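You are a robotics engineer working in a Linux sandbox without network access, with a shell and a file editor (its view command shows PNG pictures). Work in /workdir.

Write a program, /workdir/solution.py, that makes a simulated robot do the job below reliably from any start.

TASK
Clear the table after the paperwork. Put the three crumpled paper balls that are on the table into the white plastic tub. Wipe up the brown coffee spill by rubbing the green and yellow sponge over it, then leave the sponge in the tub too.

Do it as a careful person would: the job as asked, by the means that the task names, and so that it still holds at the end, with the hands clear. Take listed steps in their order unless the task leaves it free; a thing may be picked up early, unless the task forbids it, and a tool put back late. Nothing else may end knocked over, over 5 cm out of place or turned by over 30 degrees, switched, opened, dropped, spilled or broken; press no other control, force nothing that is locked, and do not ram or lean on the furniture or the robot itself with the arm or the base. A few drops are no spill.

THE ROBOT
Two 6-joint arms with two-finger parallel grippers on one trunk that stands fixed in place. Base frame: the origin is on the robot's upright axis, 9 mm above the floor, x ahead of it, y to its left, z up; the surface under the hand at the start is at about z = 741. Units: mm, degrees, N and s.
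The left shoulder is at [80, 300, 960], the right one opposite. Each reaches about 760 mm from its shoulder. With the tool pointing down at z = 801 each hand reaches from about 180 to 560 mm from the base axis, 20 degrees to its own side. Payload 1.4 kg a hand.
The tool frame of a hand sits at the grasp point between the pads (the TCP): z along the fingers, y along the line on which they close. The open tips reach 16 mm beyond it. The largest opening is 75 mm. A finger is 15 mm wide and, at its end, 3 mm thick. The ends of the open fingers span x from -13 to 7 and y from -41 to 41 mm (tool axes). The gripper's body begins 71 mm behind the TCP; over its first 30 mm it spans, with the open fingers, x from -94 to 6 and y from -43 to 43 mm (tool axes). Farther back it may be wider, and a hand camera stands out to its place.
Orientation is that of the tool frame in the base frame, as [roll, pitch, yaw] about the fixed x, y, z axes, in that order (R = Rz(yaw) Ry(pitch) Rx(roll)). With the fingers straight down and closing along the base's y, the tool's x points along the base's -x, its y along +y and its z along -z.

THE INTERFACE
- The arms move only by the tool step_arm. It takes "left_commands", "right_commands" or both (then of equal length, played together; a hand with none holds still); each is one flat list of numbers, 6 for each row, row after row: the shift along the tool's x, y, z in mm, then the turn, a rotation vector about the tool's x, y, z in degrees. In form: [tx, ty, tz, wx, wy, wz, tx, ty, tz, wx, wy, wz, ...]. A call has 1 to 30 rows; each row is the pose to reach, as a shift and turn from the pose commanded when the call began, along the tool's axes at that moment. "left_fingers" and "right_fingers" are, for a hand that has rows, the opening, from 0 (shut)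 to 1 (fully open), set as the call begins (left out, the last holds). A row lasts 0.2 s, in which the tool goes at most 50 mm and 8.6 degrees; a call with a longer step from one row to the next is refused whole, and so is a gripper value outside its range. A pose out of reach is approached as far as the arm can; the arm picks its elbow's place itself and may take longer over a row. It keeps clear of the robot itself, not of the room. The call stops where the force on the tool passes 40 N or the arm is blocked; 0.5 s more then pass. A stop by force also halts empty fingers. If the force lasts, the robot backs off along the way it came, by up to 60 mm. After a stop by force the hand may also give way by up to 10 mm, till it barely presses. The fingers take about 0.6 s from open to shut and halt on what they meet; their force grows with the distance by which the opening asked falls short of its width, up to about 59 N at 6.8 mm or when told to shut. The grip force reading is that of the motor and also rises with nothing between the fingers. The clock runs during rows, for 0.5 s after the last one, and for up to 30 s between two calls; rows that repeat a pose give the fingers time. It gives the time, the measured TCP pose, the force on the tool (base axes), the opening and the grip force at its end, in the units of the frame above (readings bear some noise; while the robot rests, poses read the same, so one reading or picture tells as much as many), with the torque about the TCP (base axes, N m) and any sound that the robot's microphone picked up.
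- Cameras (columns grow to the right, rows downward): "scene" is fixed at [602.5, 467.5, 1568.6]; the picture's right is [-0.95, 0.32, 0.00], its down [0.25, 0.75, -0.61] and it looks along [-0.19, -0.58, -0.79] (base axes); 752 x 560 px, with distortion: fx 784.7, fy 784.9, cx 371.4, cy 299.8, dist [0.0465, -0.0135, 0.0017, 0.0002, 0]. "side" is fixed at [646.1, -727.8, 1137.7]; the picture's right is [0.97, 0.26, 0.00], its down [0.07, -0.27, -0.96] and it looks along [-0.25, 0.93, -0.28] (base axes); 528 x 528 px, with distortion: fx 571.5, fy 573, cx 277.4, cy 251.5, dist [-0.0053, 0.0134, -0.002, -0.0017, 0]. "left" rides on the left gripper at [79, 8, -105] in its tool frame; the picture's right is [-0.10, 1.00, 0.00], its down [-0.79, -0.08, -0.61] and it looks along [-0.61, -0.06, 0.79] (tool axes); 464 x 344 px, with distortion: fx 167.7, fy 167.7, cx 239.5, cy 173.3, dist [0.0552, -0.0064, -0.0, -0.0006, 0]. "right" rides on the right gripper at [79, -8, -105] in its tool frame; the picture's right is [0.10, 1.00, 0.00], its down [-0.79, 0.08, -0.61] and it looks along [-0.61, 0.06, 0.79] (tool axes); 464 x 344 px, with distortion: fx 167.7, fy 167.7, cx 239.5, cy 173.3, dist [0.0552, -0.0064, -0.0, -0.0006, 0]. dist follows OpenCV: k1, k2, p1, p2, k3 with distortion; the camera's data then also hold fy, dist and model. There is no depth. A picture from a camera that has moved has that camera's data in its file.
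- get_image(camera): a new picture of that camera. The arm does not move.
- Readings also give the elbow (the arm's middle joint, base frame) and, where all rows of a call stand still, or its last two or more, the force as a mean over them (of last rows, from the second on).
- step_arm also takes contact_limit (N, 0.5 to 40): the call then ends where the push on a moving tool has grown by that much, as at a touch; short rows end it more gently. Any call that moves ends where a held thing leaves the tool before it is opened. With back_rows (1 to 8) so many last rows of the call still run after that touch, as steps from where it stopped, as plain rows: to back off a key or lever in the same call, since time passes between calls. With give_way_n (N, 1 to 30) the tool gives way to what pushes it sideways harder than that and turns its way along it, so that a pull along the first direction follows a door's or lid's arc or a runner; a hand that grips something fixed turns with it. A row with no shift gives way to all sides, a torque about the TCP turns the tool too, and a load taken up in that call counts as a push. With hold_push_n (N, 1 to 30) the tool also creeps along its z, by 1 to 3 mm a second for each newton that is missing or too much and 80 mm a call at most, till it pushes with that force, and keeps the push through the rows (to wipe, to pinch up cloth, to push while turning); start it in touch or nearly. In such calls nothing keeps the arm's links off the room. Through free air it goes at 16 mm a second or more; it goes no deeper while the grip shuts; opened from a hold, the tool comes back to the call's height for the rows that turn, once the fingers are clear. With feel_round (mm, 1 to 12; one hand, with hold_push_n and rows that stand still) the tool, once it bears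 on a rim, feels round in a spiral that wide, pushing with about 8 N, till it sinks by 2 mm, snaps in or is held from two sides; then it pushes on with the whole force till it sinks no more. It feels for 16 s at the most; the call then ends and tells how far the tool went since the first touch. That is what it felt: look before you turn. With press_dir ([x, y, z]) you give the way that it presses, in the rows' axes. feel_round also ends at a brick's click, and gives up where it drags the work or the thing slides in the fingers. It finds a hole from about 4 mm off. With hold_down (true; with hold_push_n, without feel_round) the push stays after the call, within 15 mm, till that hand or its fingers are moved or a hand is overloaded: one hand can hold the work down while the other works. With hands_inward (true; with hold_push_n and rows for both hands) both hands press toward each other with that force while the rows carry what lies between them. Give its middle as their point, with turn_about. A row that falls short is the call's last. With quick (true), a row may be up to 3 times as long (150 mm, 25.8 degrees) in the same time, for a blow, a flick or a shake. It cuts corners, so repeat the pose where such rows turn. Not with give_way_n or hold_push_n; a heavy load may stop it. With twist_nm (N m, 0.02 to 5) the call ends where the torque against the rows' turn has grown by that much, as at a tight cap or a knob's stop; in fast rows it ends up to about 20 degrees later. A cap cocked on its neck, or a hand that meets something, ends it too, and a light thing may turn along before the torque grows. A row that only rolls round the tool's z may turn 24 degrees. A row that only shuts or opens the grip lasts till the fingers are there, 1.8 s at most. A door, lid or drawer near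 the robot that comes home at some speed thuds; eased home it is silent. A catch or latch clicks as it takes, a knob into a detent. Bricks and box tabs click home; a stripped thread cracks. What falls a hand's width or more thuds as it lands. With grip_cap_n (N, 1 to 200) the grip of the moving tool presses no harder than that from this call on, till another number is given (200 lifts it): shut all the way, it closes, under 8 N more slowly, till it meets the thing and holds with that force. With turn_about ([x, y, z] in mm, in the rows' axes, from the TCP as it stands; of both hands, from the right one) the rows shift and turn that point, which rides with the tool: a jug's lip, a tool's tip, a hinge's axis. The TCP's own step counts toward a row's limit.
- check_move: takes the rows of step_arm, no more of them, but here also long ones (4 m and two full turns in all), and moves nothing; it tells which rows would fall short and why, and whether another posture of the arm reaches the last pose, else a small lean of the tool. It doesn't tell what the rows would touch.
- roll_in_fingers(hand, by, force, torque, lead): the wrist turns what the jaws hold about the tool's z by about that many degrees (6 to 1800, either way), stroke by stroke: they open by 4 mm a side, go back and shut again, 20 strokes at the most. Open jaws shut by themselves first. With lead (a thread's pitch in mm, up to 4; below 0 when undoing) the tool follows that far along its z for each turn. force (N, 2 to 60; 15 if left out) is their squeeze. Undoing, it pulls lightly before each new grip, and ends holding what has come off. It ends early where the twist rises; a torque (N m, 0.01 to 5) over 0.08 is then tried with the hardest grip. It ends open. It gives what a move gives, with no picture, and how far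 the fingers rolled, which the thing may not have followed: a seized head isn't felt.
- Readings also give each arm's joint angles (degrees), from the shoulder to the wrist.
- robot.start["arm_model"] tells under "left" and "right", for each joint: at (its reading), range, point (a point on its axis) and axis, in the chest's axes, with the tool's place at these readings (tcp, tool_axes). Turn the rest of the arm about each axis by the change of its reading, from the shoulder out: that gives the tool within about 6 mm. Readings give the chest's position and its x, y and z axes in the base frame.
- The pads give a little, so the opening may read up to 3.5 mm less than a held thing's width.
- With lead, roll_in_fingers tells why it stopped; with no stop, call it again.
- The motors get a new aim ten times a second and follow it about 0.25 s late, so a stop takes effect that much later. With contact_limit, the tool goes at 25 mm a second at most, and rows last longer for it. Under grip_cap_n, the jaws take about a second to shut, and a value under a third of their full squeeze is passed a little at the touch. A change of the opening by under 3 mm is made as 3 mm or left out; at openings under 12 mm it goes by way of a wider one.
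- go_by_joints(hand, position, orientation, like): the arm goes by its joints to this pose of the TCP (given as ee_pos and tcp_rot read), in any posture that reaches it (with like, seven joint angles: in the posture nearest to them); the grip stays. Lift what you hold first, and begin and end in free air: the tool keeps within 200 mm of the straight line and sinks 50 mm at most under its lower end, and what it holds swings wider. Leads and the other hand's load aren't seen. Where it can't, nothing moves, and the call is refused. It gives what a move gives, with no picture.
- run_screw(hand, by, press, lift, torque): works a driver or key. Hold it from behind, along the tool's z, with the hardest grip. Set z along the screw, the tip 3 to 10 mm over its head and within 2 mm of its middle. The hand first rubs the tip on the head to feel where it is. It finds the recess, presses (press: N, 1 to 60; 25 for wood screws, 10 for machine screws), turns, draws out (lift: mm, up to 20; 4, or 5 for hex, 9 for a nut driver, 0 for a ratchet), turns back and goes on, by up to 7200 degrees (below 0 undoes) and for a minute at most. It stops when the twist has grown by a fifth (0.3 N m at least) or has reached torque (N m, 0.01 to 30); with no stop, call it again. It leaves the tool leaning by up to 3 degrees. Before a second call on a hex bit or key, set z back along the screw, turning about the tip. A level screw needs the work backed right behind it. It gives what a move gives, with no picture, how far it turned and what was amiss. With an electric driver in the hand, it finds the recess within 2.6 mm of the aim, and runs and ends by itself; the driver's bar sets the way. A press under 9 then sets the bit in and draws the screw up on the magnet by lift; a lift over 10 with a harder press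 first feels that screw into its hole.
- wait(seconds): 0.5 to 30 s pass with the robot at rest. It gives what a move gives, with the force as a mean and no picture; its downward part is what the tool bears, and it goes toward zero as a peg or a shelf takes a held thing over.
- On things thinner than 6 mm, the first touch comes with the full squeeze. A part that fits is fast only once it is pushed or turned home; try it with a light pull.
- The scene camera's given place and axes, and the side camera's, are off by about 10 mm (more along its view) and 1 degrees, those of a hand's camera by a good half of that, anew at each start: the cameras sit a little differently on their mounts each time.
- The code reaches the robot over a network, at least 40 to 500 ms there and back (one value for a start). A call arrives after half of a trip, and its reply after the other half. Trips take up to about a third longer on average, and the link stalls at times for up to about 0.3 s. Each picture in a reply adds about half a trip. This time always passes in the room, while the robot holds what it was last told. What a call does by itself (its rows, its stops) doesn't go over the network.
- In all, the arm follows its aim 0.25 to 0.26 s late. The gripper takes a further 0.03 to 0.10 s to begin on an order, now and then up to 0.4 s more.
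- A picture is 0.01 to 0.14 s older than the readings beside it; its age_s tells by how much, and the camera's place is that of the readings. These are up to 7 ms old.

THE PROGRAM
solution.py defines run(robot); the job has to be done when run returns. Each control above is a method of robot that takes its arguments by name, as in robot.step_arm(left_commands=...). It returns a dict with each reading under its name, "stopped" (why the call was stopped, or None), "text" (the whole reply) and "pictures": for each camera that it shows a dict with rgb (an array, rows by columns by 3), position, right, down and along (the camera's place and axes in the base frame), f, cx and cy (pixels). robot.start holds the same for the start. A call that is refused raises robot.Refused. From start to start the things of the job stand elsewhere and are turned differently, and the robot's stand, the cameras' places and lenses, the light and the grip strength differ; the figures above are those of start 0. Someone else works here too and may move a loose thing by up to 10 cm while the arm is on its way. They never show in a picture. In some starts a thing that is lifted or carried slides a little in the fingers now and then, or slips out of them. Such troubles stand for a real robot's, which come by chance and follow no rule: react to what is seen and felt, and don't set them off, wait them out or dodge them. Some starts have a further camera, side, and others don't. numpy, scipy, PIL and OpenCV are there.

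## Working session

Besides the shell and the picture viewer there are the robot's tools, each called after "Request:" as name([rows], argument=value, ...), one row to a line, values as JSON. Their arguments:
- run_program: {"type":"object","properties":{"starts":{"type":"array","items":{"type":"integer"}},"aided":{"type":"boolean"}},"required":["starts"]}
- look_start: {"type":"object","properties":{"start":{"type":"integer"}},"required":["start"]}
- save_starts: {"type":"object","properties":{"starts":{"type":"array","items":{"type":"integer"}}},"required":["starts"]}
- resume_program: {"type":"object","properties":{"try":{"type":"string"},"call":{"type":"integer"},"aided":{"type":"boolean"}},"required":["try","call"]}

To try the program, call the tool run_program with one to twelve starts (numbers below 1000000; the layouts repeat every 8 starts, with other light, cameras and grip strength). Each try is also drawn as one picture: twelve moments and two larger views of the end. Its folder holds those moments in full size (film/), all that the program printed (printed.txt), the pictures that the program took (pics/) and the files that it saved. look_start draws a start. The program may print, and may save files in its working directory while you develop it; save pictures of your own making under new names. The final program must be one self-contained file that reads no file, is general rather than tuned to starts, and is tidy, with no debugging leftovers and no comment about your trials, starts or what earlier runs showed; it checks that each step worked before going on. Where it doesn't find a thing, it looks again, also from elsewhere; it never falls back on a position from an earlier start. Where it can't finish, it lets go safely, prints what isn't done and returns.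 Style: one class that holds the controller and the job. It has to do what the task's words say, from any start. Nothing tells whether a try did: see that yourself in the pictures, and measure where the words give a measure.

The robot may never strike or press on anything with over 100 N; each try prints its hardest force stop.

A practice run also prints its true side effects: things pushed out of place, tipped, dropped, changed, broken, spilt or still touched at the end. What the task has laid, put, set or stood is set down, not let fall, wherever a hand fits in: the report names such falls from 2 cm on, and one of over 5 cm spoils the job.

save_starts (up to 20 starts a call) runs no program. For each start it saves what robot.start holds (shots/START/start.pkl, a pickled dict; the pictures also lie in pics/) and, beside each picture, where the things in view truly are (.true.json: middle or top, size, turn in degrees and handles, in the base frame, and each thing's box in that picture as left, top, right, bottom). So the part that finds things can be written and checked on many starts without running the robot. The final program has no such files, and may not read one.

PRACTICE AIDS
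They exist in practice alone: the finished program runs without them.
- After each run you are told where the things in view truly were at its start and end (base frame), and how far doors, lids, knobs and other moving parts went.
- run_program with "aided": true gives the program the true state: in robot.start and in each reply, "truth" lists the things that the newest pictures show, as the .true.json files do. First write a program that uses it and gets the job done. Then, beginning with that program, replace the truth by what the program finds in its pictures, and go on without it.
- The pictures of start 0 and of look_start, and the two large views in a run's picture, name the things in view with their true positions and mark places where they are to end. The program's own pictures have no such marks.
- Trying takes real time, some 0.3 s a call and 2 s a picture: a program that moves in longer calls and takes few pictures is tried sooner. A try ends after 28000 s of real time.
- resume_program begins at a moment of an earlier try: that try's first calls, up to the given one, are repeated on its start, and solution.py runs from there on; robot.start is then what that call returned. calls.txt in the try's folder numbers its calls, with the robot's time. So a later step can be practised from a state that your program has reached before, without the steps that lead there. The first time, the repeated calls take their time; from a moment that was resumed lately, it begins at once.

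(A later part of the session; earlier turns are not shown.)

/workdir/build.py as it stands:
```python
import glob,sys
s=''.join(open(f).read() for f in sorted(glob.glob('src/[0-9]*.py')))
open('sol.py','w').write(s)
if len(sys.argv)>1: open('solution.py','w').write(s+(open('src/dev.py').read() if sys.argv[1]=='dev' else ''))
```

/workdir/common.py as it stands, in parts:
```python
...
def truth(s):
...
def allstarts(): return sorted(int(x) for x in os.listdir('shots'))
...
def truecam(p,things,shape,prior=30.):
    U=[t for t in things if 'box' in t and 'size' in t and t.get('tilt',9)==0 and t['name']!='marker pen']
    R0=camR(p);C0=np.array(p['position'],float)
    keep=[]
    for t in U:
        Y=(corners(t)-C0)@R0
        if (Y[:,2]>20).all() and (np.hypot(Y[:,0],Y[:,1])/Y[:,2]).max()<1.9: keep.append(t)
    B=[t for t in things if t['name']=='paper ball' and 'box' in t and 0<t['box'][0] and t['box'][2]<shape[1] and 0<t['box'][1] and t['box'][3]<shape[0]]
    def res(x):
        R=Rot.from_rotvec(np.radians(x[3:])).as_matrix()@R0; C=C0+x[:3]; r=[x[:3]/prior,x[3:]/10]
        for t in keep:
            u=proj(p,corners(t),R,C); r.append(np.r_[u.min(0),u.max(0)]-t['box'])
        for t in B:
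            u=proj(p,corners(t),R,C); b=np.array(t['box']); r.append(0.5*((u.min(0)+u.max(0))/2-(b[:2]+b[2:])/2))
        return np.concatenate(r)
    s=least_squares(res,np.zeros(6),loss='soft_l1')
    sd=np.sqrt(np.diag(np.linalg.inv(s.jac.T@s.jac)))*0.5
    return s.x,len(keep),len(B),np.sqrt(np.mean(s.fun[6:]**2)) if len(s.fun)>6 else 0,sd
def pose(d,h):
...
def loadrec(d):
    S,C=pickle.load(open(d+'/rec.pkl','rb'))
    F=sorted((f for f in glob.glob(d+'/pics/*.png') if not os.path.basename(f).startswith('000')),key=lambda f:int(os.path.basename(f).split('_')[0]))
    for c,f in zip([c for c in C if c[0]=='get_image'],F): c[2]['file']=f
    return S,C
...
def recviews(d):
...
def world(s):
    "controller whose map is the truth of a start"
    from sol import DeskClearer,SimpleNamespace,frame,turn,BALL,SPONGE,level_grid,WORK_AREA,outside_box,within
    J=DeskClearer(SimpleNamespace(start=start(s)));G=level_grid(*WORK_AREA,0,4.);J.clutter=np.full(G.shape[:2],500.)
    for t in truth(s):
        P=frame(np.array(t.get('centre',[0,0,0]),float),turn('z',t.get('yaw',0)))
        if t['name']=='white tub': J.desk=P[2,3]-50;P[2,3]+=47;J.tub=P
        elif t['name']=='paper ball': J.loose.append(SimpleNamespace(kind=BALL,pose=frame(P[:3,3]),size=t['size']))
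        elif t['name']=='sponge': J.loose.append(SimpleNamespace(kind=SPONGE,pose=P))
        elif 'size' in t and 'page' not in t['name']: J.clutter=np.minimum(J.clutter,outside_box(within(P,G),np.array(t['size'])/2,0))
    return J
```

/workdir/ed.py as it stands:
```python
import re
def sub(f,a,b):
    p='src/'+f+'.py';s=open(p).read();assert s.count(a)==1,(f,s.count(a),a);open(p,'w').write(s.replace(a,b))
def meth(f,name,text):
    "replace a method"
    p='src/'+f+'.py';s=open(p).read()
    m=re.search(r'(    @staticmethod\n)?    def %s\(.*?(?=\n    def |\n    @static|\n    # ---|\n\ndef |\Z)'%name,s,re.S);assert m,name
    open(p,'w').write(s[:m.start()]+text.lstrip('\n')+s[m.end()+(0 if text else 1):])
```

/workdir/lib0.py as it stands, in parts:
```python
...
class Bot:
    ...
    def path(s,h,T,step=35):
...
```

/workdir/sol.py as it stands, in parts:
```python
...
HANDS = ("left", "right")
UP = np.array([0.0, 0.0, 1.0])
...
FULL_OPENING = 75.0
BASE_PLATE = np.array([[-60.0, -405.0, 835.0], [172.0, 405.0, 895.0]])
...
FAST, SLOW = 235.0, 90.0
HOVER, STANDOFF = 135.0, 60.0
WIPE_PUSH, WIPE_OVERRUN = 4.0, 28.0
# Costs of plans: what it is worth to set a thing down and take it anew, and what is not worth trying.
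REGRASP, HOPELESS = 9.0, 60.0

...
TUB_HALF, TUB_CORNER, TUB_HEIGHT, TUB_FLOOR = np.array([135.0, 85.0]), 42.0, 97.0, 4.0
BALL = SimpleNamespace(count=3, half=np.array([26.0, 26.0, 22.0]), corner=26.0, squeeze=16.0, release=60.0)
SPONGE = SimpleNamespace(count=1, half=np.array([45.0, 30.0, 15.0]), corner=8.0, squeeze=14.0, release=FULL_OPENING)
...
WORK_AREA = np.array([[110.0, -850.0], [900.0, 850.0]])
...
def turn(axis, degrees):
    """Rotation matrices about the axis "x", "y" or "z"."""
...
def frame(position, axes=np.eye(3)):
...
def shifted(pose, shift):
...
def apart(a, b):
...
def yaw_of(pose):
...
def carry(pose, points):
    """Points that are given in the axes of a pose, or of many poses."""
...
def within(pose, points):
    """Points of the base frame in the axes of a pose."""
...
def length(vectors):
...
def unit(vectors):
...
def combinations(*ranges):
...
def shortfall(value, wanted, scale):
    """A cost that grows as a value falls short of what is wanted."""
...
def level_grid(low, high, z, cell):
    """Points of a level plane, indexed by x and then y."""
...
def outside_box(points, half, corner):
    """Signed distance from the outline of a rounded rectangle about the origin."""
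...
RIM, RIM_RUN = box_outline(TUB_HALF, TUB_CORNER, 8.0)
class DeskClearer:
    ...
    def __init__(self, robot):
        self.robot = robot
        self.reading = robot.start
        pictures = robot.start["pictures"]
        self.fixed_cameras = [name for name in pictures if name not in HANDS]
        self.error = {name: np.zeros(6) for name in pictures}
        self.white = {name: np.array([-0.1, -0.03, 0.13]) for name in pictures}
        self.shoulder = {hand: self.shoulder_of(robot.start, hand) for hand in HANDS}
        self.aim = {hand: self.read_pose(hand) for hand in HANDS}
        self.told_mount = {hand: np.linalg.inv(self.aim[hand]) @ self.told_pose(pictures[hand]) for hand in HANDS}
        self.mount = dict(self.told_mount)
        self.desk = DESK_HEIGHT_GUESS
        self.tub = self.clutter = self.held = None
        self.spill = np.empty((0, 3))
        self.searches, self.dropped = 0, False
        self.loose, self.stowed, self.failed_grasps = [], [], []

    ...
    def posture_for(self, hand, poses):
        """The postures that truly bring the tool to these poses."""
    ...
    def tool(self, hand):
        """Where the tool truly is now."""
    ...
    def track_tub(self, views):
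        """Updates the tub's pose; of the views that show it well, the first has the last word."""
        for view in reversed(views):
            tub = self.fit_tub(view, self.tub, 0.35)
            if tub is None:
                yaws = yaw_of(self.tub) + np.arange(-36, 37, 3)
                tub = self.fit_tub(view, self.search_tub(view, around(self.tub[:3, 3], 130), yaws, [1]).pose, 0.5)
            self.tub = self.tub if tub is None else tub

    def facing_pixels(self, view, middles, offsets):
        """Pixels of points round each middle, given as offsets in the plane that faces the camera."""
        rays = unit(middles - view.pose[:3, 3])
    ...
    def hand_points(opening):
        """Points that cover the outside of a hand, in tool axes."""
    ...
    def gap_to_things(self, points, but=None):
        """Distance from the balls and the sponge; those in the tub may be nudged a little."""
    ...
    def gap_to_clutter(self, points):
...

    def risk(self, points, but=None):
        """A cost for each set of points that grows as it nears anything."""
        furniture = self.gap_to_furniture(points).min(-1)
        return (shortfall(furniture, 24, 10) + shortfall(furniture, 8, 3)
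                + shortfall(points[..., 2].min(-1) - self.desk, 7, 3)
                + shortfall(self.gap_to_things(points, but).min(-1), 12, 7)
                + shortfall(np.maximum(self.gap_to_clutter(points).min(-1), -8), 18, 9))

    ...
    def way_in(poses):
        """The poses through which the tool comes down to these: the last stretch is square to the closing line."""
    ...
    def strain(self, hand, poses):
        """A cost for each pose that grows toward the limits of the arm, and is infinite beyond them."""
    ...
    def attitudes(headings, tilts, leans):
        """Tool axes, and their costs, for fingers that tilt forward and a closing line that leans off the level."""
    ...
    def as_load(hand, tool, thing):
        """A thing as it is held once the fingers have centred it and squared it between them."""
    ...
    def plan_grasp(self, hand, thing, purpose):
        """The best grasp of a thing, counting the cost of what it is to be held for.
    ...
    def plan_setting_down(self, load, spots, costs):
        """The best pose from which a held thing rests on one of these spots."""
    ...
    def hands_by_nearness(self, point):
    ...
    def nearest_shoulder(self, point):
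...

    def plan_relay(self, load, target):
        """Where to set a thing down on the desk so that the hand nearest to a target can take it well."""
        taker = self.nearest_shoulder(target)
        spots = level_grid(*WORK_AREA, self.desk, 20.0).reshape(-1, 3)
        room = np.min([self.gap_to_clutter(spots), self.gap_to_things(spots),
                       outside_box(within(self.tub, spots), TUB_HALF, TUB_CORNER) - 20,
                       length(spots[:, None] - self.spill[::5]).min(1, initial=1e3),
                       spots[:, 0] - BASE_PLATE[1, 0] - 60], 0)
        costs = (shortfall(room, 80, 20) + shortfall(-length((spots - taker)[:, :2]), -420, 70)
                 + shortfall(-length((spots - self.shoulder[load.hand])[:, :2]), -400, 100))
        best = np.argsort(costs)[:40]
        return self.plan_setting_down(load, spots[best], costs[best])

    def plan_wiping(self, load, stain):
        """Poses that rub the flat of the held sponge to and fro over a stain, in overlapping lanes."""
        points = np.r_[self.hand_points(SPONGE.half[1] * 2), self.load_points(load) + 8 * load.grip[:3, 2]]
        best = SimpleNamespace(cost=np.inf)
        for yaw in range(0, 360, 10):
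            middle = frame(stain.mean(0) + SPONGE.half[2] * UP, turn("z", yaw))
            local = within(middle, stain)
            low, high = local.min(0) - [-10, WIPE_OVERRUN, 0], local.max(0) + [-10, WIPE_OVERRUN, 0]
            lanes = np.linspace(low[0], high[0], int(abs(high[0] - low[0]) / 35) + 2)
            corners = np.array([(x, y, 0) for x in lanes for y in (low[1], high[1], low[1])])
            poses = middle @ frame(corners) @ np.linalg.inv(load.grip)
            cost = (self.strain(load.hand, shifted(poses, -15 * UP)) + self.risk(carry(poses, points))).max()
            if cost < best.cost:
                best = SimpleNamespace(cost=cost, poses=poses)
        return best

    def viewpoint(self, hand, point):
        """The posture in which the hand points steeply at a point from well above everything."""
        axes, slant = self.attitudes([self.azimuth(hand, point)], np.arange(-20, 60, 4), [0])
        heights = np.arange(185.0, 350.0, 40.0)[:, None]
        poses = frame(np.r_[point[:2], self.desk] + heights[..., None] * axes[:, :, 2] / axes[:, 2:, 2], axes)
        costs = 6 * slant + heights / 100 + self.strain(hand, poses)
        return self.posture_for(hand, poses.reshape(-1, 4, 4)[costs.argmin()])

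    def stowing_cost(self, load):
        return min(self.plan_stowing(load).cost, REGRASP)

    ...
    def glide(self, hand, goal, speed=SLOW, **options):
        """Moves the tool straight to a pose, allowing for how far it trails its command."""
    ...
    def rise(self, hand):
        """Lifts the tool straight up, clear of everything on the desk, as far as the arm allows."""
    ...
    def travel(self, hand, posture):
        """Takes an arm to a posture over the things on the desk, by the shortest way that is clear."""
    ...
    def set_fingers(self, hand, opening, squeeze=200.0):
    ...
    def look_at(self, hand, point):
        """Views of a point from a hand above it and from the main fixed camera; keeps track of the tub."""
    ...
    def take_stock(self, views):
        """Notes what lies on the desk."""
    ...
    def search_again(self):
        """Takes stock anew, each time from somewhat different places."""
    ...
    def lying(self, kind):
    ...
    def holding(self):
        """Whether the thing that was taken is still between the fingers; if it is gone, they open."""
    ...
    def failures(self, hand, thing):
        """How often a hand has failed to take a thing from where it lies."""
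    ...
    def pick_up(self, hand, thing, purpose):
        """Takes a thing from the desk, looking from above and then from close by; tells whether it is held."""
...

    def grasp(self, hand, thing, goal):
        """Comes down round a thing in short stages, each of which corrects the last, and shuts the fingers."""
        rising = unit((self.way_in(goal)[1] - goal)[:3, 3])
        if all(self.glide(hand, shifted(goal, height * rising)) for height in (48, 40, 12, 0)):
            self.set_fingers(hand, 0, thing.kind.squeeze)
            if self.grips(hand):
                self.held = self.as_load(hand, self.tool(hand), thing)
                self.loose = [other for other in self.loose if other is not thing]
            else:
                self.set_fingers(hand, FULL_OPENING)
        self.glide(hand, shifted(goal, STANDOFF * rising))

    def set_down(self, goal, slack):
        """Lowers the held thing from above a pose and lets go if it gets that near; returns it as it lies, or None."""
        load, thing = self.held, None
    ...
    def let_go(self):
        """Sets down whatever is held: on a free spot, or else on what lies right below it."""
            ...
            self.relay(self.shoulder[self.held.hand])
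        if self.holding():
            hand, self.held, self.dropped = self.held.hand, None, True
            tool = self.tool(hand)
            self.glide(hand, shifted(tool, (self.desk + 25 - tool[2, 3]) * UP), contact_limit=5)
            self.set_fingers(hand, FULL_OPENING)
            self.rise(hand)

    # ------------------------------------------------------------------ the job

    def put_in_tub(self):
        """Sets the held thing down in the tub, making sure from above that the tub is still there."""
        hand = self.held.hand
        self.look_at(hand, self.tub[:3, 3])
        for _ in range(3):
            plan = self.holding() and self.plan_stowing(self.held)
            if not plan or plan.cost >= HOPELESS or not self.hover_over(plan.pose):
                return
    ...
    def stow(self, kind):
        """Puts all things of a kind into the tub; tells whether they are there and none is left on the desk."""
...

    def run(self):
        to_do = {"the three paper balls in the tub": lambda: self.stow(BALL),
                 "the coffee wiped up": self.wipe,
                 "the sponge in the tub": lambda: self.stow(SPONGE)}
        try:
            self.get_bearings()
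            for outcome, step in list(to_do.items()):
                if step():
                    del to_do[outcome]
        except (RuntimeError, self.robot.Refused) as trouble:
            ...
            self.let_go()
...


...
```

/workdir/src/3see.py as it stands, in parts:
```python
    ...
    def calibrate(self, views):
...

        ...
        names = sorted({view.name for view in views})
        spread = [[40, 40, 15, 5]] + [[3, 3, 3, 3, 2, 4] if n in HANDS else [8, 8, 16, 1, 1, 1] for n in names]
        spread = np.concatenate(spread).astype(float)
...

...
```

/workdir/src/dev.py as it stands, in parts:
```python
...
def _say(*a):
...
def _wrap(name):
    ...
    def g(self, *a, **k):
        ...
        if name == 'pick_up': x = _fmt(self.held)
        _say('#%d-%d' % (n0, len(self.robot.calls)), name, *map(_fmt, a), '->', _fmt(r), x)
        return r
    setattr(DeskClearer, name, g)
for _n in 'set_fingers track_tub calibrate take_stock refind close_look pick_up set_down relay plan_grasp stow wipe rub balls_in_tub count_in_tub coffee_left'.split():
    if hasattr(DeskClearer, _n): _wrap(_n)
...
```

```bash
cd /workdir && python - <<'E'
from ed import *
sub('3see','[8, 8, 16, 1, 1, 1]','[8, 8, 22, 1, 1, 1]')
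from common import *
for d in sorted(glob.glob('runs/*')):
    if not os.path.exists(d+'/rec.pkl'): continue
    S,C=loadrec(d);seen={}
    for n,c in enumerate([(0,0,S)]+C):
        for t in c[2].get('truth') or []:
            if 'centre' not in t: continue
            L=seen.setdefault(t['name'],[]);p=np.array(t['centre'])
            if p[2]<815 and all(np.linalg.norm(p-q)>25 for _,q in L): L.append((n,p))
    tub=seen['white tub'][0][1]
    o={k:[(n,*p[:2].astype(int).tolist()) for n,p in v if k=='white tub' or np.linalg.norm((p-tub)[:2])>110] for k,v in seen.items()}
    print(d[5:],{k:v for k,v in o.items() if len(v)>(3 if k=='paper ball' else 1)})
E
```

```text
007_start2 {'sponge': [(0, 289, -77), (119, 398, -143), (121, 386, -113), (127, 425, -98), (135, 313, -15), (136, 312, -15)]}
008_start0 {'paper ball': [(0, 610, -200), (0, 565, -95), (0, 715, 25), (46, 560, -95), (71, 710, 28), (72, 685, 17), (73, 331, 62), (98, 604, -198), (147, 306, 58), (148, 363, 3)], 'white tub': [(0, 460, 64), (73, 408, 70), (148, 386, 40)], 'sponge': [(0, 425, -96), (125, 414, -101), (128, 471, -309), (129, 470, -309), (131, 499, -270), (132, 542, -215), (133, 577, -253), (135, 539, -305), (148, 343, 62)]}
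008_start3 {'paper ball': [(0, 670, -48), (0, 452, 15), (0, 686, 76), (71, 682, 81), (101, 661, -50)], 'sponge': [(0, 260, 17), (134, 264, 15), (136, 290, 43), (169, 390, -199), (170, 391, -199), (172, 386, -159), (173, 395, -121), (174, 426, -125), (183, 425, -187), (186, 440, -162)]}
008_start34 {'sponge': [(0, 448, -162), (203, 440, -164), (206, 542, -249), (209, 562, -214), (210, 600, -152), (211, 640, -183), (213, 612, -235)]}
008_start4 {'paper ball': [(0, 316, -602), (0, 388, -433), (0, 680, -457), (96, 670, -458)], 'sponge': [(0, 228, -294), (124, 184, -482), (127, 212, -465), (128, 307, -472), (129, 248, -510), (130, 219, -536), (138, 390, -422), (153, 415, -420), (154, 409, -418)]}
009_start27 {'paper ball': [(0, 722, -96), (0, 503, -33), (0, 738, 28), (75, 715, -85), (104, 764, 28)], 'sponge': [(0, 312, -31), (218, 301, -41), (221, 414, -246), (222, 415, -247), (224, 414, -207), (225, 451, -181), (226, 483, -191)]}
009_start34 {'paper ball': [(0, 689, -131), (0, 728, 94), (0, 734, 16), (46, 681, -128), (73, 746, 42), (144, 771, 43), (158, 763, 86), (201, 787, 94), (296, 396, 136)], 'white tub': [(0, 513, 129), (146, 492, 145)], 'sponge': [(0, 448, -162), (272, 440, -163), (275, 539, -248), (276, 536, -249), (278, 559, -177), (279, 605, -151), (280, 635, -161), (282, 609, -242)]}
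009_start40 {'paper ball': [(0, 610, -200), (0, 565, -95), (0, 715, 25), (46, 558, -96), (74, 602, -201), (102, 702, 32)], 'sponge': [(0, 425, -96), (130, 417, -98), (133, 470, -309), (134, 470, -309), (136, 495, -285), (137, 541, -226), (138, 576, -269), (140, 543, -305)]}
009_start8 {'paper ball': [(0, 610, -200), (0, 565, -95), (0, 715, 25), (46, 559, -98), (102, 692, 38)], 'sponge': [(0, 425, -96), (236, 416, -100), (239, 471, -309), (240, 471, -309), (242, 492, -282), (243, 534, -214), (244, 567, -263), (246, 539, -305)]}
010_start10 {'paper ball': [(0, 590, -141), (0, 628, 84), (0, 634, 6), (71, 629, 4)]}
010_start48 {'paper ball': [(0, 610, -200), (0, 565, -95), (0, 715, 25), (71, 603, -200), (99, 696, 17)]}
010_start59 {'paper ball': [(0, 722, -96), (0, 503, -33), (0, 738, 28), (79, 713, -88), (106, 726, 48)]}
010_start7 {'paper ball': [(0, 671, -72), (0, 668, 15), (0, 736, 98), (46, 665, -72), (71, 664, 14), (98, 726, 107)]}
011_start105 {'paper ball': [(0, 459, -466), (0, 422, -396), (0, 689, -362), (121, 683, -361)], 'sponge': [(0, 389, -259), (149, 422, -432), (168, 434, -370), (186, 247, -442), (187, 246, -442), (189, 242, -417), (190, 283, -365), (191, 310, -405)]}
011_start109 {'sponge': [(0, 289, -42), (152, 357, -215), (153, 356, -216), (155, 417, -147), (156, 428, -183), (157, 465, -188), (158, 405, -243)]}
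011_start110 {'paper ball': [(0, 662, -24), (0, 713, 71), (0, 538, 78), (46, 531, 83), (71, 654, -21), (96, 709, 72)], 'sponge': [(0, 403, 40), (125, 392, 30), (128, 479, -181), (129, 475, -182), (131, 455, -122), (132, 476, -91), (133, 511, -79), (134, 533, -105), (135, 538, -139), (142, 478, -80), (145, 477, -42), (154, 327, -10), (172, 326, -6)]}
011_start115 {'paper ball': [(0, 722, -96), (0, 503, -33), (0, 738, 28), (46, 499, -29), (106, 724, 48)], 'sponge': [(0, 312, -31), (135, 303, -42), (138, 417, -246), (139, 417, -246), (141, 414, -205), (142, 457, -189), (143, 483, -191)]}
011_start124 {'paper ball': [(0, 549, -213), (0, 481, -42), (0, 705, 148), (158, 533, -238)], 'sponge': [(0, 270, -57), (252, 495, -194), (254, 497, -194), (255, 445, -183), (256, 413, -144), (257, 459, -139), (265, 399, -217), (266, 399, -218), (268, 373, -170), (269, 397, -179), (278, 305, -52)]}
011_start130 {'sponge': [(0, 294, -127), (132, 417, -224), (135, 401, -187), (136, 413, -131), (137, 458, -143), (147, 394, -15)]}
012_start200 {'paper ball': [(0, 503, -107), (0, 459, -2), (0, 609, 118), (102, 601, 120)], 'sponge': [(0, 318, -3), (136, 383, -230), (137, 384, -230), (139, 387, -200), (140, 420, -138), (141, 462, -165)]}
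012_start201 {'paper ball': [(0, 654, -5), (0, 578, 18), (0, 743, 232), (110, 571, 19), (135, 648, -2), (160, 737, 231)], 'sponge': [(0, 458, 92), (190, 451, 88), (193, 455, -140), (194, 452, -141), (196, 471, -99), (197, 488, -34), (198, 536, -55), (200, 521, -112), (208, 337, -12), (227, 332, -6)]}
012_start202 {'paper ball': [(0, 530, -46), (0, 569, 178), (0, 574, 101), (97, 562, 180)], 'sponge': [(0, 289, -77), (152, 416, -174), (153, 413, -175), (155, 397, -145), (156, 404, -74), (157, 455, -99), (159, 502, -126), (167, 313, -32), (186, 308, -28)]}
012_start203 {'paper ball': [(0, 722, -96), (0, 503, -33), (0, 738, 28), (76, 716, -96), (104, 728, 47)], 'sponge': [(0, 312, -31), (138, 381, -232), (139, 379, -233), (141, 409, -173), (142, 449, -147), (143, 467, -178)]}
012_start204 {'paper ball': [(0, 316, -602), (0, 388, -433), (0, 680, -457), (97, 673, -458)], 'sponge': [(0, 228, -294), (128, 186, -479), (131, 214, -465), (132, 304, -470), (133, 255, -505), (134, 221, -532)]}
012_start205 {'sponge': [(0, 289, -42), (143, 430, -239), (144, 428, -239), (146, 408, -192), (147, 415, -150), (148, 460, -143), (149, 481, -167)]}
012_start206 {'paper ball': [(0, 662, -24), (0, 713, 71), (0, 538, 78), (47, 534, 82), (72, 657, -23), (97, 708, 72)], 'sponge': [(0, 403, 40), (127, 394, 31), (130, 478, -178), (131, 477, -179), (133, 469, -133), (134, 482, -74), (135, 526, -85), (136, 542, -106), (137, 539, -136), (144, 486, -72), (147, 484, -43), (148, 462, -75), (156, 328, -11), (175, 324, -7)]}
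012_start207 {'paper ball': [(0, 671, -72), (0, 668, 15), (0, 736, 98), (48, 667, -72), (101, 726, 106)], 'sponge': [(0, 486, -20), (132, 475, -26), (135, 414, -223), (136, 412, -224), (138, 422, -175), (139, 462, -140), (140, 499, -153), (142, 485, -204)]}
```

```bash
cd /workdir && python build.py dev && python t22.py; python - <<'E'
from common import *
G={}
for s in allstarts():
    T=truth(s);k=tuple(sorted(tuple(int(x) for x in t['centre'][:2]) for t in T if t['name'] in('white tub',)))
    G.setdefault(k,[]).append(s)
print(len(G),[v for v in G.values()])
E
```

```text
0 0:l r710 c19 t59; 8:l r710 c18 t59; 40:l r711 c19 t59; 48:l r710 c18 t59
1 
2 10:l r608 c9 t31; 26:l r608 c9 t31; 34:l r699 c26 t60,l r731 c21 t65
3 27:r r693 c5 t57,l r730 c15 t63; 59:r r693 c5 t57,l r731 c15 t63
4 
5 
6 
7 7:l r706 c8 t59; 15:l r705 c8 t59; 23:l r705 c8 t59; 31:l r705 c8 t59; 39:l r706 c8 t61; 47:l r706 c8 t61; 55:l r705 c8 t59
{(55.0, 50.0, 46.0)}
19 [[0, 8, 40, 48], [1, 17, 33, 41, 49], [2, 18, 42, 58], [3], [4, 12, 20, 28, 36, 52], [5], [6, 14, 22, 30, 38, 46, 54], [7, 15, 23, 31, 39, 47, 55], [9, 25, 57], [10, 26], [11, 19, 35, 43, 51], [13, 21, 37, 45], [16, 24, 56], [27, 59], [29, 53], [32], [34], [44], [50]]
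```

Request:
run_program(starts=[34], aided=true)

```text
start 34: the program ran to its end; ended at 672 s after 290 calls; force stops 0; side effects: tub was pushed out of place; picture: runs/013_start34/film.png
truly, at the start (base frame, mm): paper ball middle [689.0, -131.0, 772.0], turned 120.0 degrees; white tub middle [513.0, 129.0, 802.0], turned -174.0 degrees; paper ball middle [728.0, 94.0, 773.0], turned -92.0 degrees; paper ball middle [734.0, 16.0, 772.0], turned -98.0 degrees; sponge middle [448.0, -162.0, 768.0]; loose job slip middle [594.0, 499.0, 753.0], its own corners [[554.0, 549.0, 752.0], [560.0, 444.0, 752.0], [634.0, 449.0, 752.0], [627.0, 554.0, 752.0]], 100% lying open; third printed page middle [490.0, -601.0, 752.0], its own corners [[581.0, -414.0, 752.0], [366.0, -434.0, 752.0], [399.0, -788.0, 756.0], [614.0, -768.0, 754.0]], 100% lying open; second printed page middle [493.0, -602.0, 753.0], its own corners [[586.0, -416.0, 753.0], [370.0, -434.0, 753.0], [400.0, -788.0, 756.0], [615.0, -771.0, 754.0]], 100% lying open; first printed page middle [492.0, -604.0, 753.0], its own corners [[584.0, -417.0, 753.0], [369.0, -436.0, 753.0], [400.0, -790.0, 757.0], [615.0, -772.0, 755.0]], 100% lying open; eraser middle [713.0, 215.0, 758.0], turned -154.0 degrees; stapler arm middle [770.0, -270.0, 792.0], turned to -0.0 degrees (shut 0.0, open 5.0); rubber stamp middle [566.0, 627.0, 791.0], turned -94.0 degrees; staple carrier middle [770.0, -271.0, 780.0], turned to -0.0 degrees (shut 0.0, open 10.0); staple magazine middle [769.0, -254.0, 776.0], slid to 0.0 (shut 0.0, open 60.0); stapler middle [770.0, -271.0, 760.0], turned -175.0 degrees; slip pad middle [696.0, 540.0, 756.0], turned -79.0 degrees
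truly, at the end (base frame, mm): paper ball middle [537.0, 161.0, 775.0], turned 144.0 degrees; white tub middle [448.0, 153.0, 802.0], turned 179.0 degrees; paper ball middle [404.0, 157.0, 775.0], turned -15.0 degrees; paper ball middle [487.0, 183.0, 775.0], turned -112.0 degrees; sponge middle [497.0, 138.0, 798.0]
truly, parts that move: stapler arm turns from 0 (shut) to 5 (open) degrees: -0 at the start, -0 to -0 on the way, -0 at the end; staple carrier turns from 0 (shut) to 10 (open) degrees: -0 at the start, -0 to -0 on the way, -0 at the end; staple magazine slides from 0 (shut) to 60 (open) mm: 0 at the start, 0 to 0 on the way, 0 at the end; punch lever turns from 0 (shut) to 17 (open) degrees: -0 at the start, -0 to -0 on the way, -0 at the end; punch pins slides from 0 (shut) to 9 (open) mm: -0 at the start, -0 to -0 on the way, -0 at the end
The desk is cleared.
calls 290 cpu 63
```

```bash
cd /workdir; python t34.py 013; python t35.py 013; ./lg 013_start34 130 | grep 'fing [a-z]* 0\|pick_up\|relay' | cut -c1-110
```

```text
start34 55 63 [ 2 -6  2] tub [515 123   8] ['61 set_down (451 129 775|12 t35) B(445 131 783|13 t0) votes=5.0 ']
start34 153 163 [-28  24  -6] tub [487 147   2] ['158 set_fingers left 0 16.0  w=0.0 (745 30 837|13 t71)[1.5, 0.1, 5.1]']
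start34 167 177 [-3  4  2] tub [484 151   4] ['172 set_fingers left 0 16.0  w=0.0 (734 38 788|6 t66)[-3.5, 1.7, 2.5]']
start34 181 191 [-48   9   0] tub [436 160   4] ['186 set_fingers left 0 16.0  w=0.6 (695 119 787|-65 t65)[-0.5, -0.4, 1.8]']
start34 208 216 [12 -1 -1] tub [448 159   3] ['214 set_down (491 170 774|10 t30) B(479 168 780|10 t0) votes=5.0 ']
start34 277 287 [ 0 -6 -4] tub [448 153 179] ['283 set_down (488 152 790|80 t41) S(503 160 808|79 t0) votes=5.0 ']
34 58 r y13 t36 gap 5 [  27.   -6. -106.] tuberr [-4.  3. -2. -1.] moved [ 2. -6.  2.]
34 211 l y10 t31 gap 17 [  7. -56. -60.] tuberr [-3.  5. -2.  0.] moved [12. -1. -1.]
34 236 l y-5 t6 gap 20 [  7.  56. -60.] tuberr [-3.  5. -2.  0.] moved [0. 0. 0.]
34 280 r y80 t44 gap 18 [  7. -64. -60.] tuberr [-3.  4. -2. -1.] moved [ 0. -6. -4.]
#47 fing right 0 16.0 w=36.9 f=10.2 tool (693 -122 775|15 t50) trail [ 1 0 -4] F[-6.0, -1.1, 1.6]
#49 pick_up right B(671 -125 772) v12.5 -> True Brg[ 5 0 -6]
#72 fing right 0 16.0 w=0.0 f=43.9 tool (741 11 804|6 t68) trail [ -5 2 -17] F[0.9, -0.8, 2.7]
#75 pick_up right B(720 10 772) v7.9 -> False None
#89 fing right 0 16.0 w=0.0 f=44.1 tool (737 15 802|7 t68) trail [ -9 1 -25] F[1.0, 1.0, 2.6]
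#92 pick_up right B(730 21 776) v7.0 -> False None
#114 fing left 0 16.0 w=0.4 f=0.1 tool (732 104 794|2 t58) trail [-2 -2 -7] F[1.7, 0.0, 1.3]
#117 pick_up left B(721 91 772) v8.0 -> False None
#134 fing right 0 16.0 w=0.0 f=0.0 tool (742 16 806|7 t69) trail [-10 4 -30] F[5.7, 0.2, 3.7]
#137 pick_up right B(723 22 775) v6.6 -> False None
#158 fing left 0 16.0 w=0.0 f=0.0 tool (745 30 837|13 t71) trail [-23 4 -60] F[1.5, 0.1, 5.1]
#161 pick_up left B(727 25 781) v6.0 -> False None
#172 fing left 0 16.0 w=0.0 f=7.9 tool (734 38 788|6 t66) trail [ -7 0 -18] F[-3.5, 1.7, 2.5]
#175 pick_up left B(730 23 772) v6.3 -> False None
#186 fing left 0 16.0 w=0.6 f=0.3 tool (695 119 787|-65 t65) trail [ -6 3 -13] F[-0.5, -0.4, 1.8]
#189 pick_up left B(719 97 772) v5.5 -> False None
#200 fing left 0 16.0 w=41.4 f=11.3 tool (721 13 775|6 t62) trail [-4 -2 -7] F[7.9, -3.8, -1.0]
#202 pick_up left B(725 31 773) v5.9 -> True Blg[11 0 -9]
#225 fing left 0 16.0 w=32.9 f=11.7 tool (700 138 778|-54 t56) trail [ 0 2 -3] F[-2.1, 0.1, 1.6]
#227 pick_up left B(704 125 771) v4.4 -> True Blg[13 0 -5]
#255 fing right 0 14.0 w=40.1 f=8.7 tool (456 -157 775|24 t31) trail [-3 -1 -5] F[-2.0, 0.0, 1.2]
#257 pick_up right S(442 -157 765|24 t0) -> True Srg[7 0 7]
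```

```bash
cd /workdir && python - <<'E'
from ed import *
sub('1head','BALL = Simple','''# The middle of each wall at the rim, with the wall's direction.
TUB_WALLS = [(130.0, 0.0, 90.0), (-130.0, 0.0, 90.0), (0.0, 80.0, 0.0), (0.0, -80.0, 0.0)]
TUB_SQUEEZE = 18.0
BALL = Simple''')
sub('1head','self.tub = self.clutter','self.tub = self.tub_home = self.clutter')
sub('3see','''        """Updates the tub's pose; of the views that show it well, the first has the last word."""
''','''        """Updates the tub's pose; of the views that show it well, the first has the last word.

        A leap is taken for someone else's doing, so the place where the tub belongs moves with it.
        """
        before = self.tub
''')
sub('3see','''            self.tub = self.tub if tub is None else tub
''','''            self.tub = self.tub if tub is None else tub
        if apart(before, self.tub) > 35:
            self.tub_home = self.tub @ np.linalg.inv(before) @ self.tub_home
''')
sub('7job','''                self.fixed_cameras = [name''','''                self.tub_home = self.tub
                self.fixed_cameras = [name''')
sub('5plan','''    def risk(self''','''    def room_on_desk(self, spots):
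        """How far spots on the desk are from everything but the tub."""
        return np.min([self.gap_to_clutter(spots), self.gap_to_things(spots), spots[:, 0] - BASE_PLATE[1, 0] - 20,
                       length(spots[:, None] - self.spill[::5]).min(1, initial=1e3)], 0)

    def risk(self''')
meth('5plan','plan_relay','''
    def plan_relay(self, load, target):
        """Where to set a thing down on the desk so that the hand nearest to a target can take it well."""
        taker = self.nearest_shoulder(target)
        spots = level_grid(*WORK_AREA, self.desk, 20.0).reshape(-1, 3)
        room = np.min([self.room_on_desk(spots), outside_box(within(self.tub, spots), TUB_HALF, TUB_CORNER) - 20,
                       spots[:, 0] - BASE_PLATE[1, 0] - 60], 0)
        costs = (shortfall(room, 80, 20) + shortfall(-length((spots - taker)[:, :2]), -350, 110)
                 + shortfall(-length((spots - self.shoulder[load.hand])[:, :2]), -400, 100))
        best = np.argsort(costs)[:40]
        return self.plan_setting_down(load, spots[best], costs[best])

    def plan_tub_shift(self, things):
        """A free place in which the tub hinders the grasping of these things much less, or None."""
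        def cost(place):
            self.tub = place
            grasps = [[self.plan_grasp(hand, thing, lambda load: 0).cost for hand in HANDS] for thing in things]
            self.tub = here
            return np.min(grasps, 1, initial=2 * HOPELESS).sum() + apart(place, here) / 40 + 4 * (place is not here)

        def room(place):
            return self.room_on_desk(carry(place, RIM * [0.88, 0.84, 0] - TUB_HEIGHT * UP)).min()

        here = self.tub
        places = [shifted(here, way * turn("z", yaw)[:, 0]) for way, yaw in combinations([45, 80], range(0, 360, 30))]
        best = min([here] + [place for place in places if room(place) > -12], key=cost)
        return None if best is here else best

    def plan_tub_grip(self, place):
        """The best hand, and its pose in the tub's axes, for sliding the tub to a place."""
        grips = np.concatenate([frame([x, y, -6], self.attitudes([yaw, yaw + 180], range(0, 41, 10), [0])[0])
                                for x, y, yaw in TUB_WALLS])
        body = self.hand_points(FULL_OPENING)
        stages = [stage for tub in (self.tub, place) for stage in self.way_in(tub @ grips)[::2]]
        risks = sum(self.risk(carry(stage, body[body[:, 2] < -45])) for stage in stages)
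        costs = np.array([risks + sum(self.strain(hand, stage) for stage in stages) for hand in HANDS])
        hand, grip = np.unravel_index(costs.argmin(), costs.shape)
        return SimpleNamespace(hand=HANDS[hand], grip=grips[grip], cost=costs.min())
''')
meth('7job','fetch','''
    def choose(self, kind, purpose):
        """The hand and the thing of this kind that make the best grasp, with its cost."""
        def cost(hand, thing):
            return min(self.plan_grasp(hand, thing, purpose).total, 2 * HOPELESS) + 4 * self.failures(hand, thing) ** 2

        choices = [SimpleNamespace(hand=hand, thing=thing, cost=cost(hand, thing))
                   for thing in self.lying(kind) for hand in self.hands_by_nearness(thing.pose[:3, 3])]
        return min(choices, key=lambda choice: choice.cost)

    def fetch(self, kind, purpose):
        """Has the handiest thing of this kind in a hand, unless this try fails."""
        if self.holding() and self.held.kind is kind:
            return True
        self.let_go()
        if self.dropped or not self.lying(kind):
            self.search_again()
        if not self.lying(kind):
            return False
        choice = self.choose(kind, purpose)
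        if choice.cost > AWKWARD and (place := self.plan_tub_shift(self.lying(kind))) is not None:
            self.slide_tub(place)
            choice = self.choose(kind, purpose)
        if not self.pick_up(choice.hand, choice.thing, purpose):
            self.failed_grasps.append((choice.hand, choice.thing.pose))
        return bool(self.held)
''')
sub('1head','''# Costs of plans: what it is worth to set a thing down and take it anew, and what is not worth trying.
REGRASP, HOPELESS = 9.0, 60.0''','''# Costs of plans: worth taking a thing anew, worth moving the tub aside, and not worth trying.
REGRASP, AWKWARD, HOPELESS = 9.0, 14.0, 60.0''')
meth('7job','grasp','''
    def grasp(self, hand, thing, goal):
        """Comes down round a thing in short stages, each of which corrects the last, and shuts the fingers."""
        rising = unit((self.way_in(goal)[1] - goal)[:3, 3])
        stages = [shifted(goal, height * rising) for height in (48, 40, 12, 0)]
        if all(self.glide(hand, stage) and self.tool(hand)[2, 3] < stage[2, 3] + 20 for stage in stages):
            self.set_fingers(hand, 0, thing.kind.squeeze)
            if self.grips(hand):
                self.held = self.as_load(hand, self.tool(hand), thing)
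                self.loose = [other for other in self.loose if other is not thing]
            else:
                self.set_fingers(hand, FULL_OPENING)
        self.glide(hand, shifted(goal, STANDOFF * rising))
''')
sub('7job','''    # ------------------------------------------------------------------ the job
''','''    def slide_tub(self, place):
        """Takes the tub by its rim, slides it over the desk to a place and looks where it has got to."""
        plan = self.plan_tub_grip(place)
        if plan.cost >= HOPELESS:
            return
        hand, home = plan.hand, self.tub_home
        self.look_at(hand, self.tub[:3, 3])
        hover, near, goal = self.way_in(self.tub @ plan.grip)
        if self.tub_home is home and self.travel(hand, self.posture_for(hand, hover)):
            if self.glide(hand, near) and self.glide(hand, goal):
                self.set_fingers(hand, 0, TUB_SQUEEZE)
                self.glide(hand, place @ plan.grip, SLOW / 2)
                self.set_fingers(hand, FULL_OPENING)
                self.tub = place
            self.rise(hand)
            self.look_at(hand, self.tub[:3, 3])
            self.tub_home = home

    # ------------------------------------------------------------------ the job
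''')
sub('7job','''    def run(self):''','''    def put_tub_back(self):
        """Slides the tub back if the robot has moved it; tells whether it is in its place."""
        for _ in range(3):
            if apart(self.tub, self.tub_home) > 25:
                self.let_go()
                self.slide_tub(self.tub_home)
        return apart(self.tub, self.tub_home) <= 25

    def run(self):''')
sub('7job','''lambda: self.stow(SPONGE)}''','''lambda: self.stow(SPONGE),
                 "the tub in its place": self.put_tub_back}''')
s=open('src/dev.py').read().replace("coffee_left'","coffee_left slide_tub plan_tub_shift'").replace("        _say('#%d-%d' % (n0","        if name == 'plan_grasp' and a[2].__name__ == '<lambda>': return r\n        _say('#%d-%d' % (n0");open('src/dev.py','w').write(s)
E
python build.py dev; cat > t38.py <<'E'
from common import *
from sol import *
import time
np.set_printoptions(precision=0,suppress=True,linewidth=200)
for d in ('013_start34','010_start48','012_start203','010_start10'):
    J,V,V0=recviews('runs/'+d);J.take_stock(V0)
    c=lambda B:[round(min(J.plan_grasp(h,b,lambda l:0).cost for h in HANDS)) for b in B]
    B=[b for b,x in zip(J.lying(BALL),c(J.lying(BALL))) if x>6];t=time.time();p=J.plan_tub_shift(B) if B else None
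    print(d,c(B),None if p is None else (p-J.tub)[:2,3],round(time.time()-t),'s',end=' ')
    if p is not None:
        g=J.plan_tub_grip(p);J.tub=p;print(c(B),g.hand,g.grip[:3,3],round(yaw_of(g.grip)),round(g.cost,1),end='')
    print()
E
python t38.py
```

```text
Traceback (most recent call last):
  File "<stdin>", line 6, in <module>
  File "/workdir/ed.py", line 3, in sub
    p='src/'+f+'.py';s=open(p).read();assert s.count(a)==1,(f,s.count(a),a);open(p,'w').write(s.replace(a,b))
                                             ^^^^^^^^^^^^^
AssertionError: ('1head', 0, 'self.tub = self.clutter')
Traceback (most recent call last):
  File "/workdir/t38.py", line 8, in <module>
    B=[b for b,x in zip(J.lying(BALL),c(J.lying(BALL))) if x>6];t=time.time();p=J.plan_tub_shift(B) if B else None
                                                                                ^^^^^^^^^^^^^^^^
AttributeError: 'DeskClearer' object has no attribute 'plan_tub_shift'
```

```bash
cd /workdir && grep -c TUB_WALLS src/1head.py; cat > e1.py <<'E'
from ed import *
sub('2arm','self.tub = self.clutter','self.tub = self.tub_home = self.clutter')
sub('3see','''        """Updates the tub's pose; of the views that show it well, the first has the last word."""
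''','''        """Updates the tub's pose; of the views that show it well, the first has the last word.

        A leap is taken for someone else's doing, so the place where the tub belongs moves with it.
        """
        before = self.tub
''')
sub('3see','''            self.tub = self.tub if tub is None else tub
''','''            self.tub = self.tub if tub is None else tub
        if apart(before, self.tub) > 35:
            self.tub_home = self.tub @ np.linalg.inv(before) @ self.tub_home
''')
sub('7job','''                self.fixed_cameras = [name''','''                self.tub_home = self.tub
                self.fixed_cameras = [name''')
sub('5plan','''    def risk(self''','''    def room_on_desk(self, spots):
        """How far spots on the desk are from everything but the tub."""
        return np.min([self.gap_to_clutter(spots), self.gap_to_things(spots), spots[:, 0] - BASE_PLATE[1, 0] - 50,
                       length(spots[:, None] - self.spill[::5]).min(1, initial=1e3)], 0)

    def risk(self''')
meth('5plan','plan_relay','''
    def plan_relay(self, load, target):
        """Where to set a thing down on the desk so that the hand nearest to a target can take it well."""
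        taker = self.nearest_shoulder(target)
        spots = level_grid(*WORK_AREA, self.desk, 20.0).reshape(-1, 3)
        room = np.minimum(self.room_on_desk(spots), outside_box(within(self.tub, spots), TUB_HALF, TUB_CORNER) - 20)
        costs = (shortfall(room, 80, 20) + shortfall(-length((spots - taker)[:, :2]), -350, 110)
                 + shortfall(-length((spots - self.shoulder[load.hand])[:, :2]), -400, 100))
        best = np.argsort(costs)[:40]
        return self.plan_setting_down(load, spots[best], costs[best])

    def plan_tub_shift(self, things):
        """A free place in which the tub hinders the grasping of these things much less, or None."""
        def cost(place):
            self.tub = place
            grasps = [[self.plan_grasp(hand, thing, lambda load: 0).cost for hand in HANDS] for thing in things]
            self.tub = here
            return np.min(grasps, 1, initial=2 * HOPELESS).sum() + apart(place, here) / 40 + 4 * (place is not here)

        def room(place):
            return self.room_on_desk(carry(place, RIM * [0.88, 0.84, 0] - TUB_HEIGHT * UP)).min()

        here = self.tub
        places = [shifted(here, way * turn("z", yaw)[:, 0]) for way, yaw in combinations([45, 80], range(0, 360, 30))]
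        best = min([here] + [place for place in places if room(place) > -12], key=cost)
        return None if best is here else best

    def plan_tub_grip(self, place):
        """The best hand, and its pose in the tub's axes, for sliding the tub to a place."""
        grips = np.concatenate([frame([x, y, -6], self.attitudes([yaw, yaw + 180], range(0, 41, 10), [0])[0])
                                for x, y, yaw in TUB_WALLS])
        body = self.hand_points(FULL_OPENING)
        stages = [stage for tub in (self.tub, place) for stage in self.way_in(tub @ grips)[::2]]
        risks = sum(self.risk(carry(stage, body[body[:, 2] < -45])) for stage in stages)
        costs = np.array([risks + sum(self.strain(hand, stage) for stage in stages) for hand in HANDS])
        hand, grip = np.unravel_index(costs.argmin(), costs.shape)
        return SimpleNamespace(hand=HANDS[hand], grip=grips[grip], cost=costs.min())
''')
meth('7job','fetch','''
    def choose(self, kind, purpose):
        """The hand and the thing of this kind that make the best grasp, with its cost."""
        def cost(hand, thing):
            return min(self.plan_grasp(hand, thing, purpose).total, 2 * HOPELESS) + 4 * self.failures(hand, thing) ** 2

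        choices = [SimpleNamespace(hand=hand, thing=thing, cost=cost(hand, thing))
                   for thing in self.lying(kind) for hand in self.hands_by_nearness(thing.pose[:3, 3])]
        return min(choices, key=lambda choice: choice.cost)

    def fetch(self, kind, purpose):
        """Has the handiest thing of this kind in a hand, unless this try fails."""
        if self.holding() and self.held.kind is kind:
            return True
        self.let_go()
        if self.dropped or not self.lying(kind):
            self.search_again()
        if not self.lying(kind):
            return False
        choice = self.choose(kind, purpose)
        if choice.cost > AWKWARD and (place := self.plan_tub_shift(self.lying(kind))) is not None:
            self.slide_tub(place)
            choice = self.choose(kind, purpose)
        if not self.pick_up(choice.hand, choice.thing, purpose):
            self.failed_grasps.append((choice.hand, choice.thing.pose))
        return bool(self.held)
''')
sub('1head','''# Costs of plans: what it is worth to set a thing down and take it anew, and what is not worth trying.
REGRASP, HOPELESS = 9.0, 60.0''','''# Costs of plans: worth taking a thing anew, worth moving the tub aside, and not worth trying.
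REGRASP, AWKWARD, HOPELESS = 9.0, 14.0, 60.0''')
meth('7job','grasp','''
    def grasp(self, hand, thing, goal):
        """Comes down round a thing in short stages, each of which corrects the last, and shuts the fingers."""
        rising = unit((self.way_in(goal)[1] - goal)[:3, 3])
        stages = [shifted(goal, height * rising) for height in (48, 40, 12, 0)]
        if all(self.glide(hand, stage) and self.tool(hand)[2, 3] < stage[2, 3] + 20 for stage in stages):
            self.set_fingers(hand, 0, thing.kind.squeeze)
            if self.grips(hand):
                self.held = self.as_load(hand, self.tool(hand), thing)
                self.loose = [other for other in self.loose if other is not thing]
            else:
                self.set_fingers(hand, FULL_OPENING)
        self.glide(hand, shifted(goal, STANDOFF * rising))
''')
sub('7job','''    # ------------------------------------------------------------------ the job
''','''    def slide_tub(self, place):
        """Takes the tub by its rim, slides it over the desk to a place and looks where it has got to."""
        plan = self.plan_tub_grip(place)
        if plan.cost >= HOPELESS:
            return
        hand, home = plan.hand, self.tub_home
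        self.look_at(hand, self.tub[:3, 3])
        hover, near, goal = self.way_in(self.tub @ plan.grip)
        if self.tub_home is home and self.travel(hand, self.posture_for(hand, hover)):
            if self.glide(hand, near) and self.glide(hand, goal):
                self.set_fingers(hand, 0, TUB_SQUEEZE)
                self.glide(hand, place @ plan.grip, SLOW / 2)
                self.set_fingers(hand, FULL_OPENING)
                self.tub = place
            self.rise(hand)
            self.look_at(hand, self.tub[:3, 3])
            self.tub_home = home

    # ------------------------------------------------------------------ the job
''')
sub('7job','''    def run(self):''','''    def put_tub_back(self):
        """Slides the tub back if the robot has moved it; tells whether it is in its place."""
        for _ in range(3):
            if apart(self.tub, self.tub_home) > 25:
                self.let_go()
                self.slide_tub(self.tub_home)
        return apart(self.tub, self.tub_home) <= 25

    def run(self):''')
sub('7job','''lambda: self.stow(SPONGE)}''','''lambda: self.stow(SPONGE),
                 "the tub in its place": self.put_tub_back}''')
s=open('src/dev.py').read().replace("coffee_left'","coffee_left slide_tub plan_tub_shift'").replace("        _say('#%d-%d' % (n0","        if name == 'plan_grasp' and a[2].__name__ == '<lambda>': return r\n        _say('#%d-%d' % (n0");open('src/dev.py','w').write(s)
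E
python e1.py && python build.py dev && python t38.py
```

```text
1
013_start34 [32, 12] [-80.   0.] 32 s [8, 11] left [ 0. 80. -6.] 0 0.0
010_start48 [9] None 19 s 
012_start203 [7] None 11 s 
010_start10 [15] [-80.   0.] 38 s [3] left [ 0. 80. -6.] 0 0.0
```

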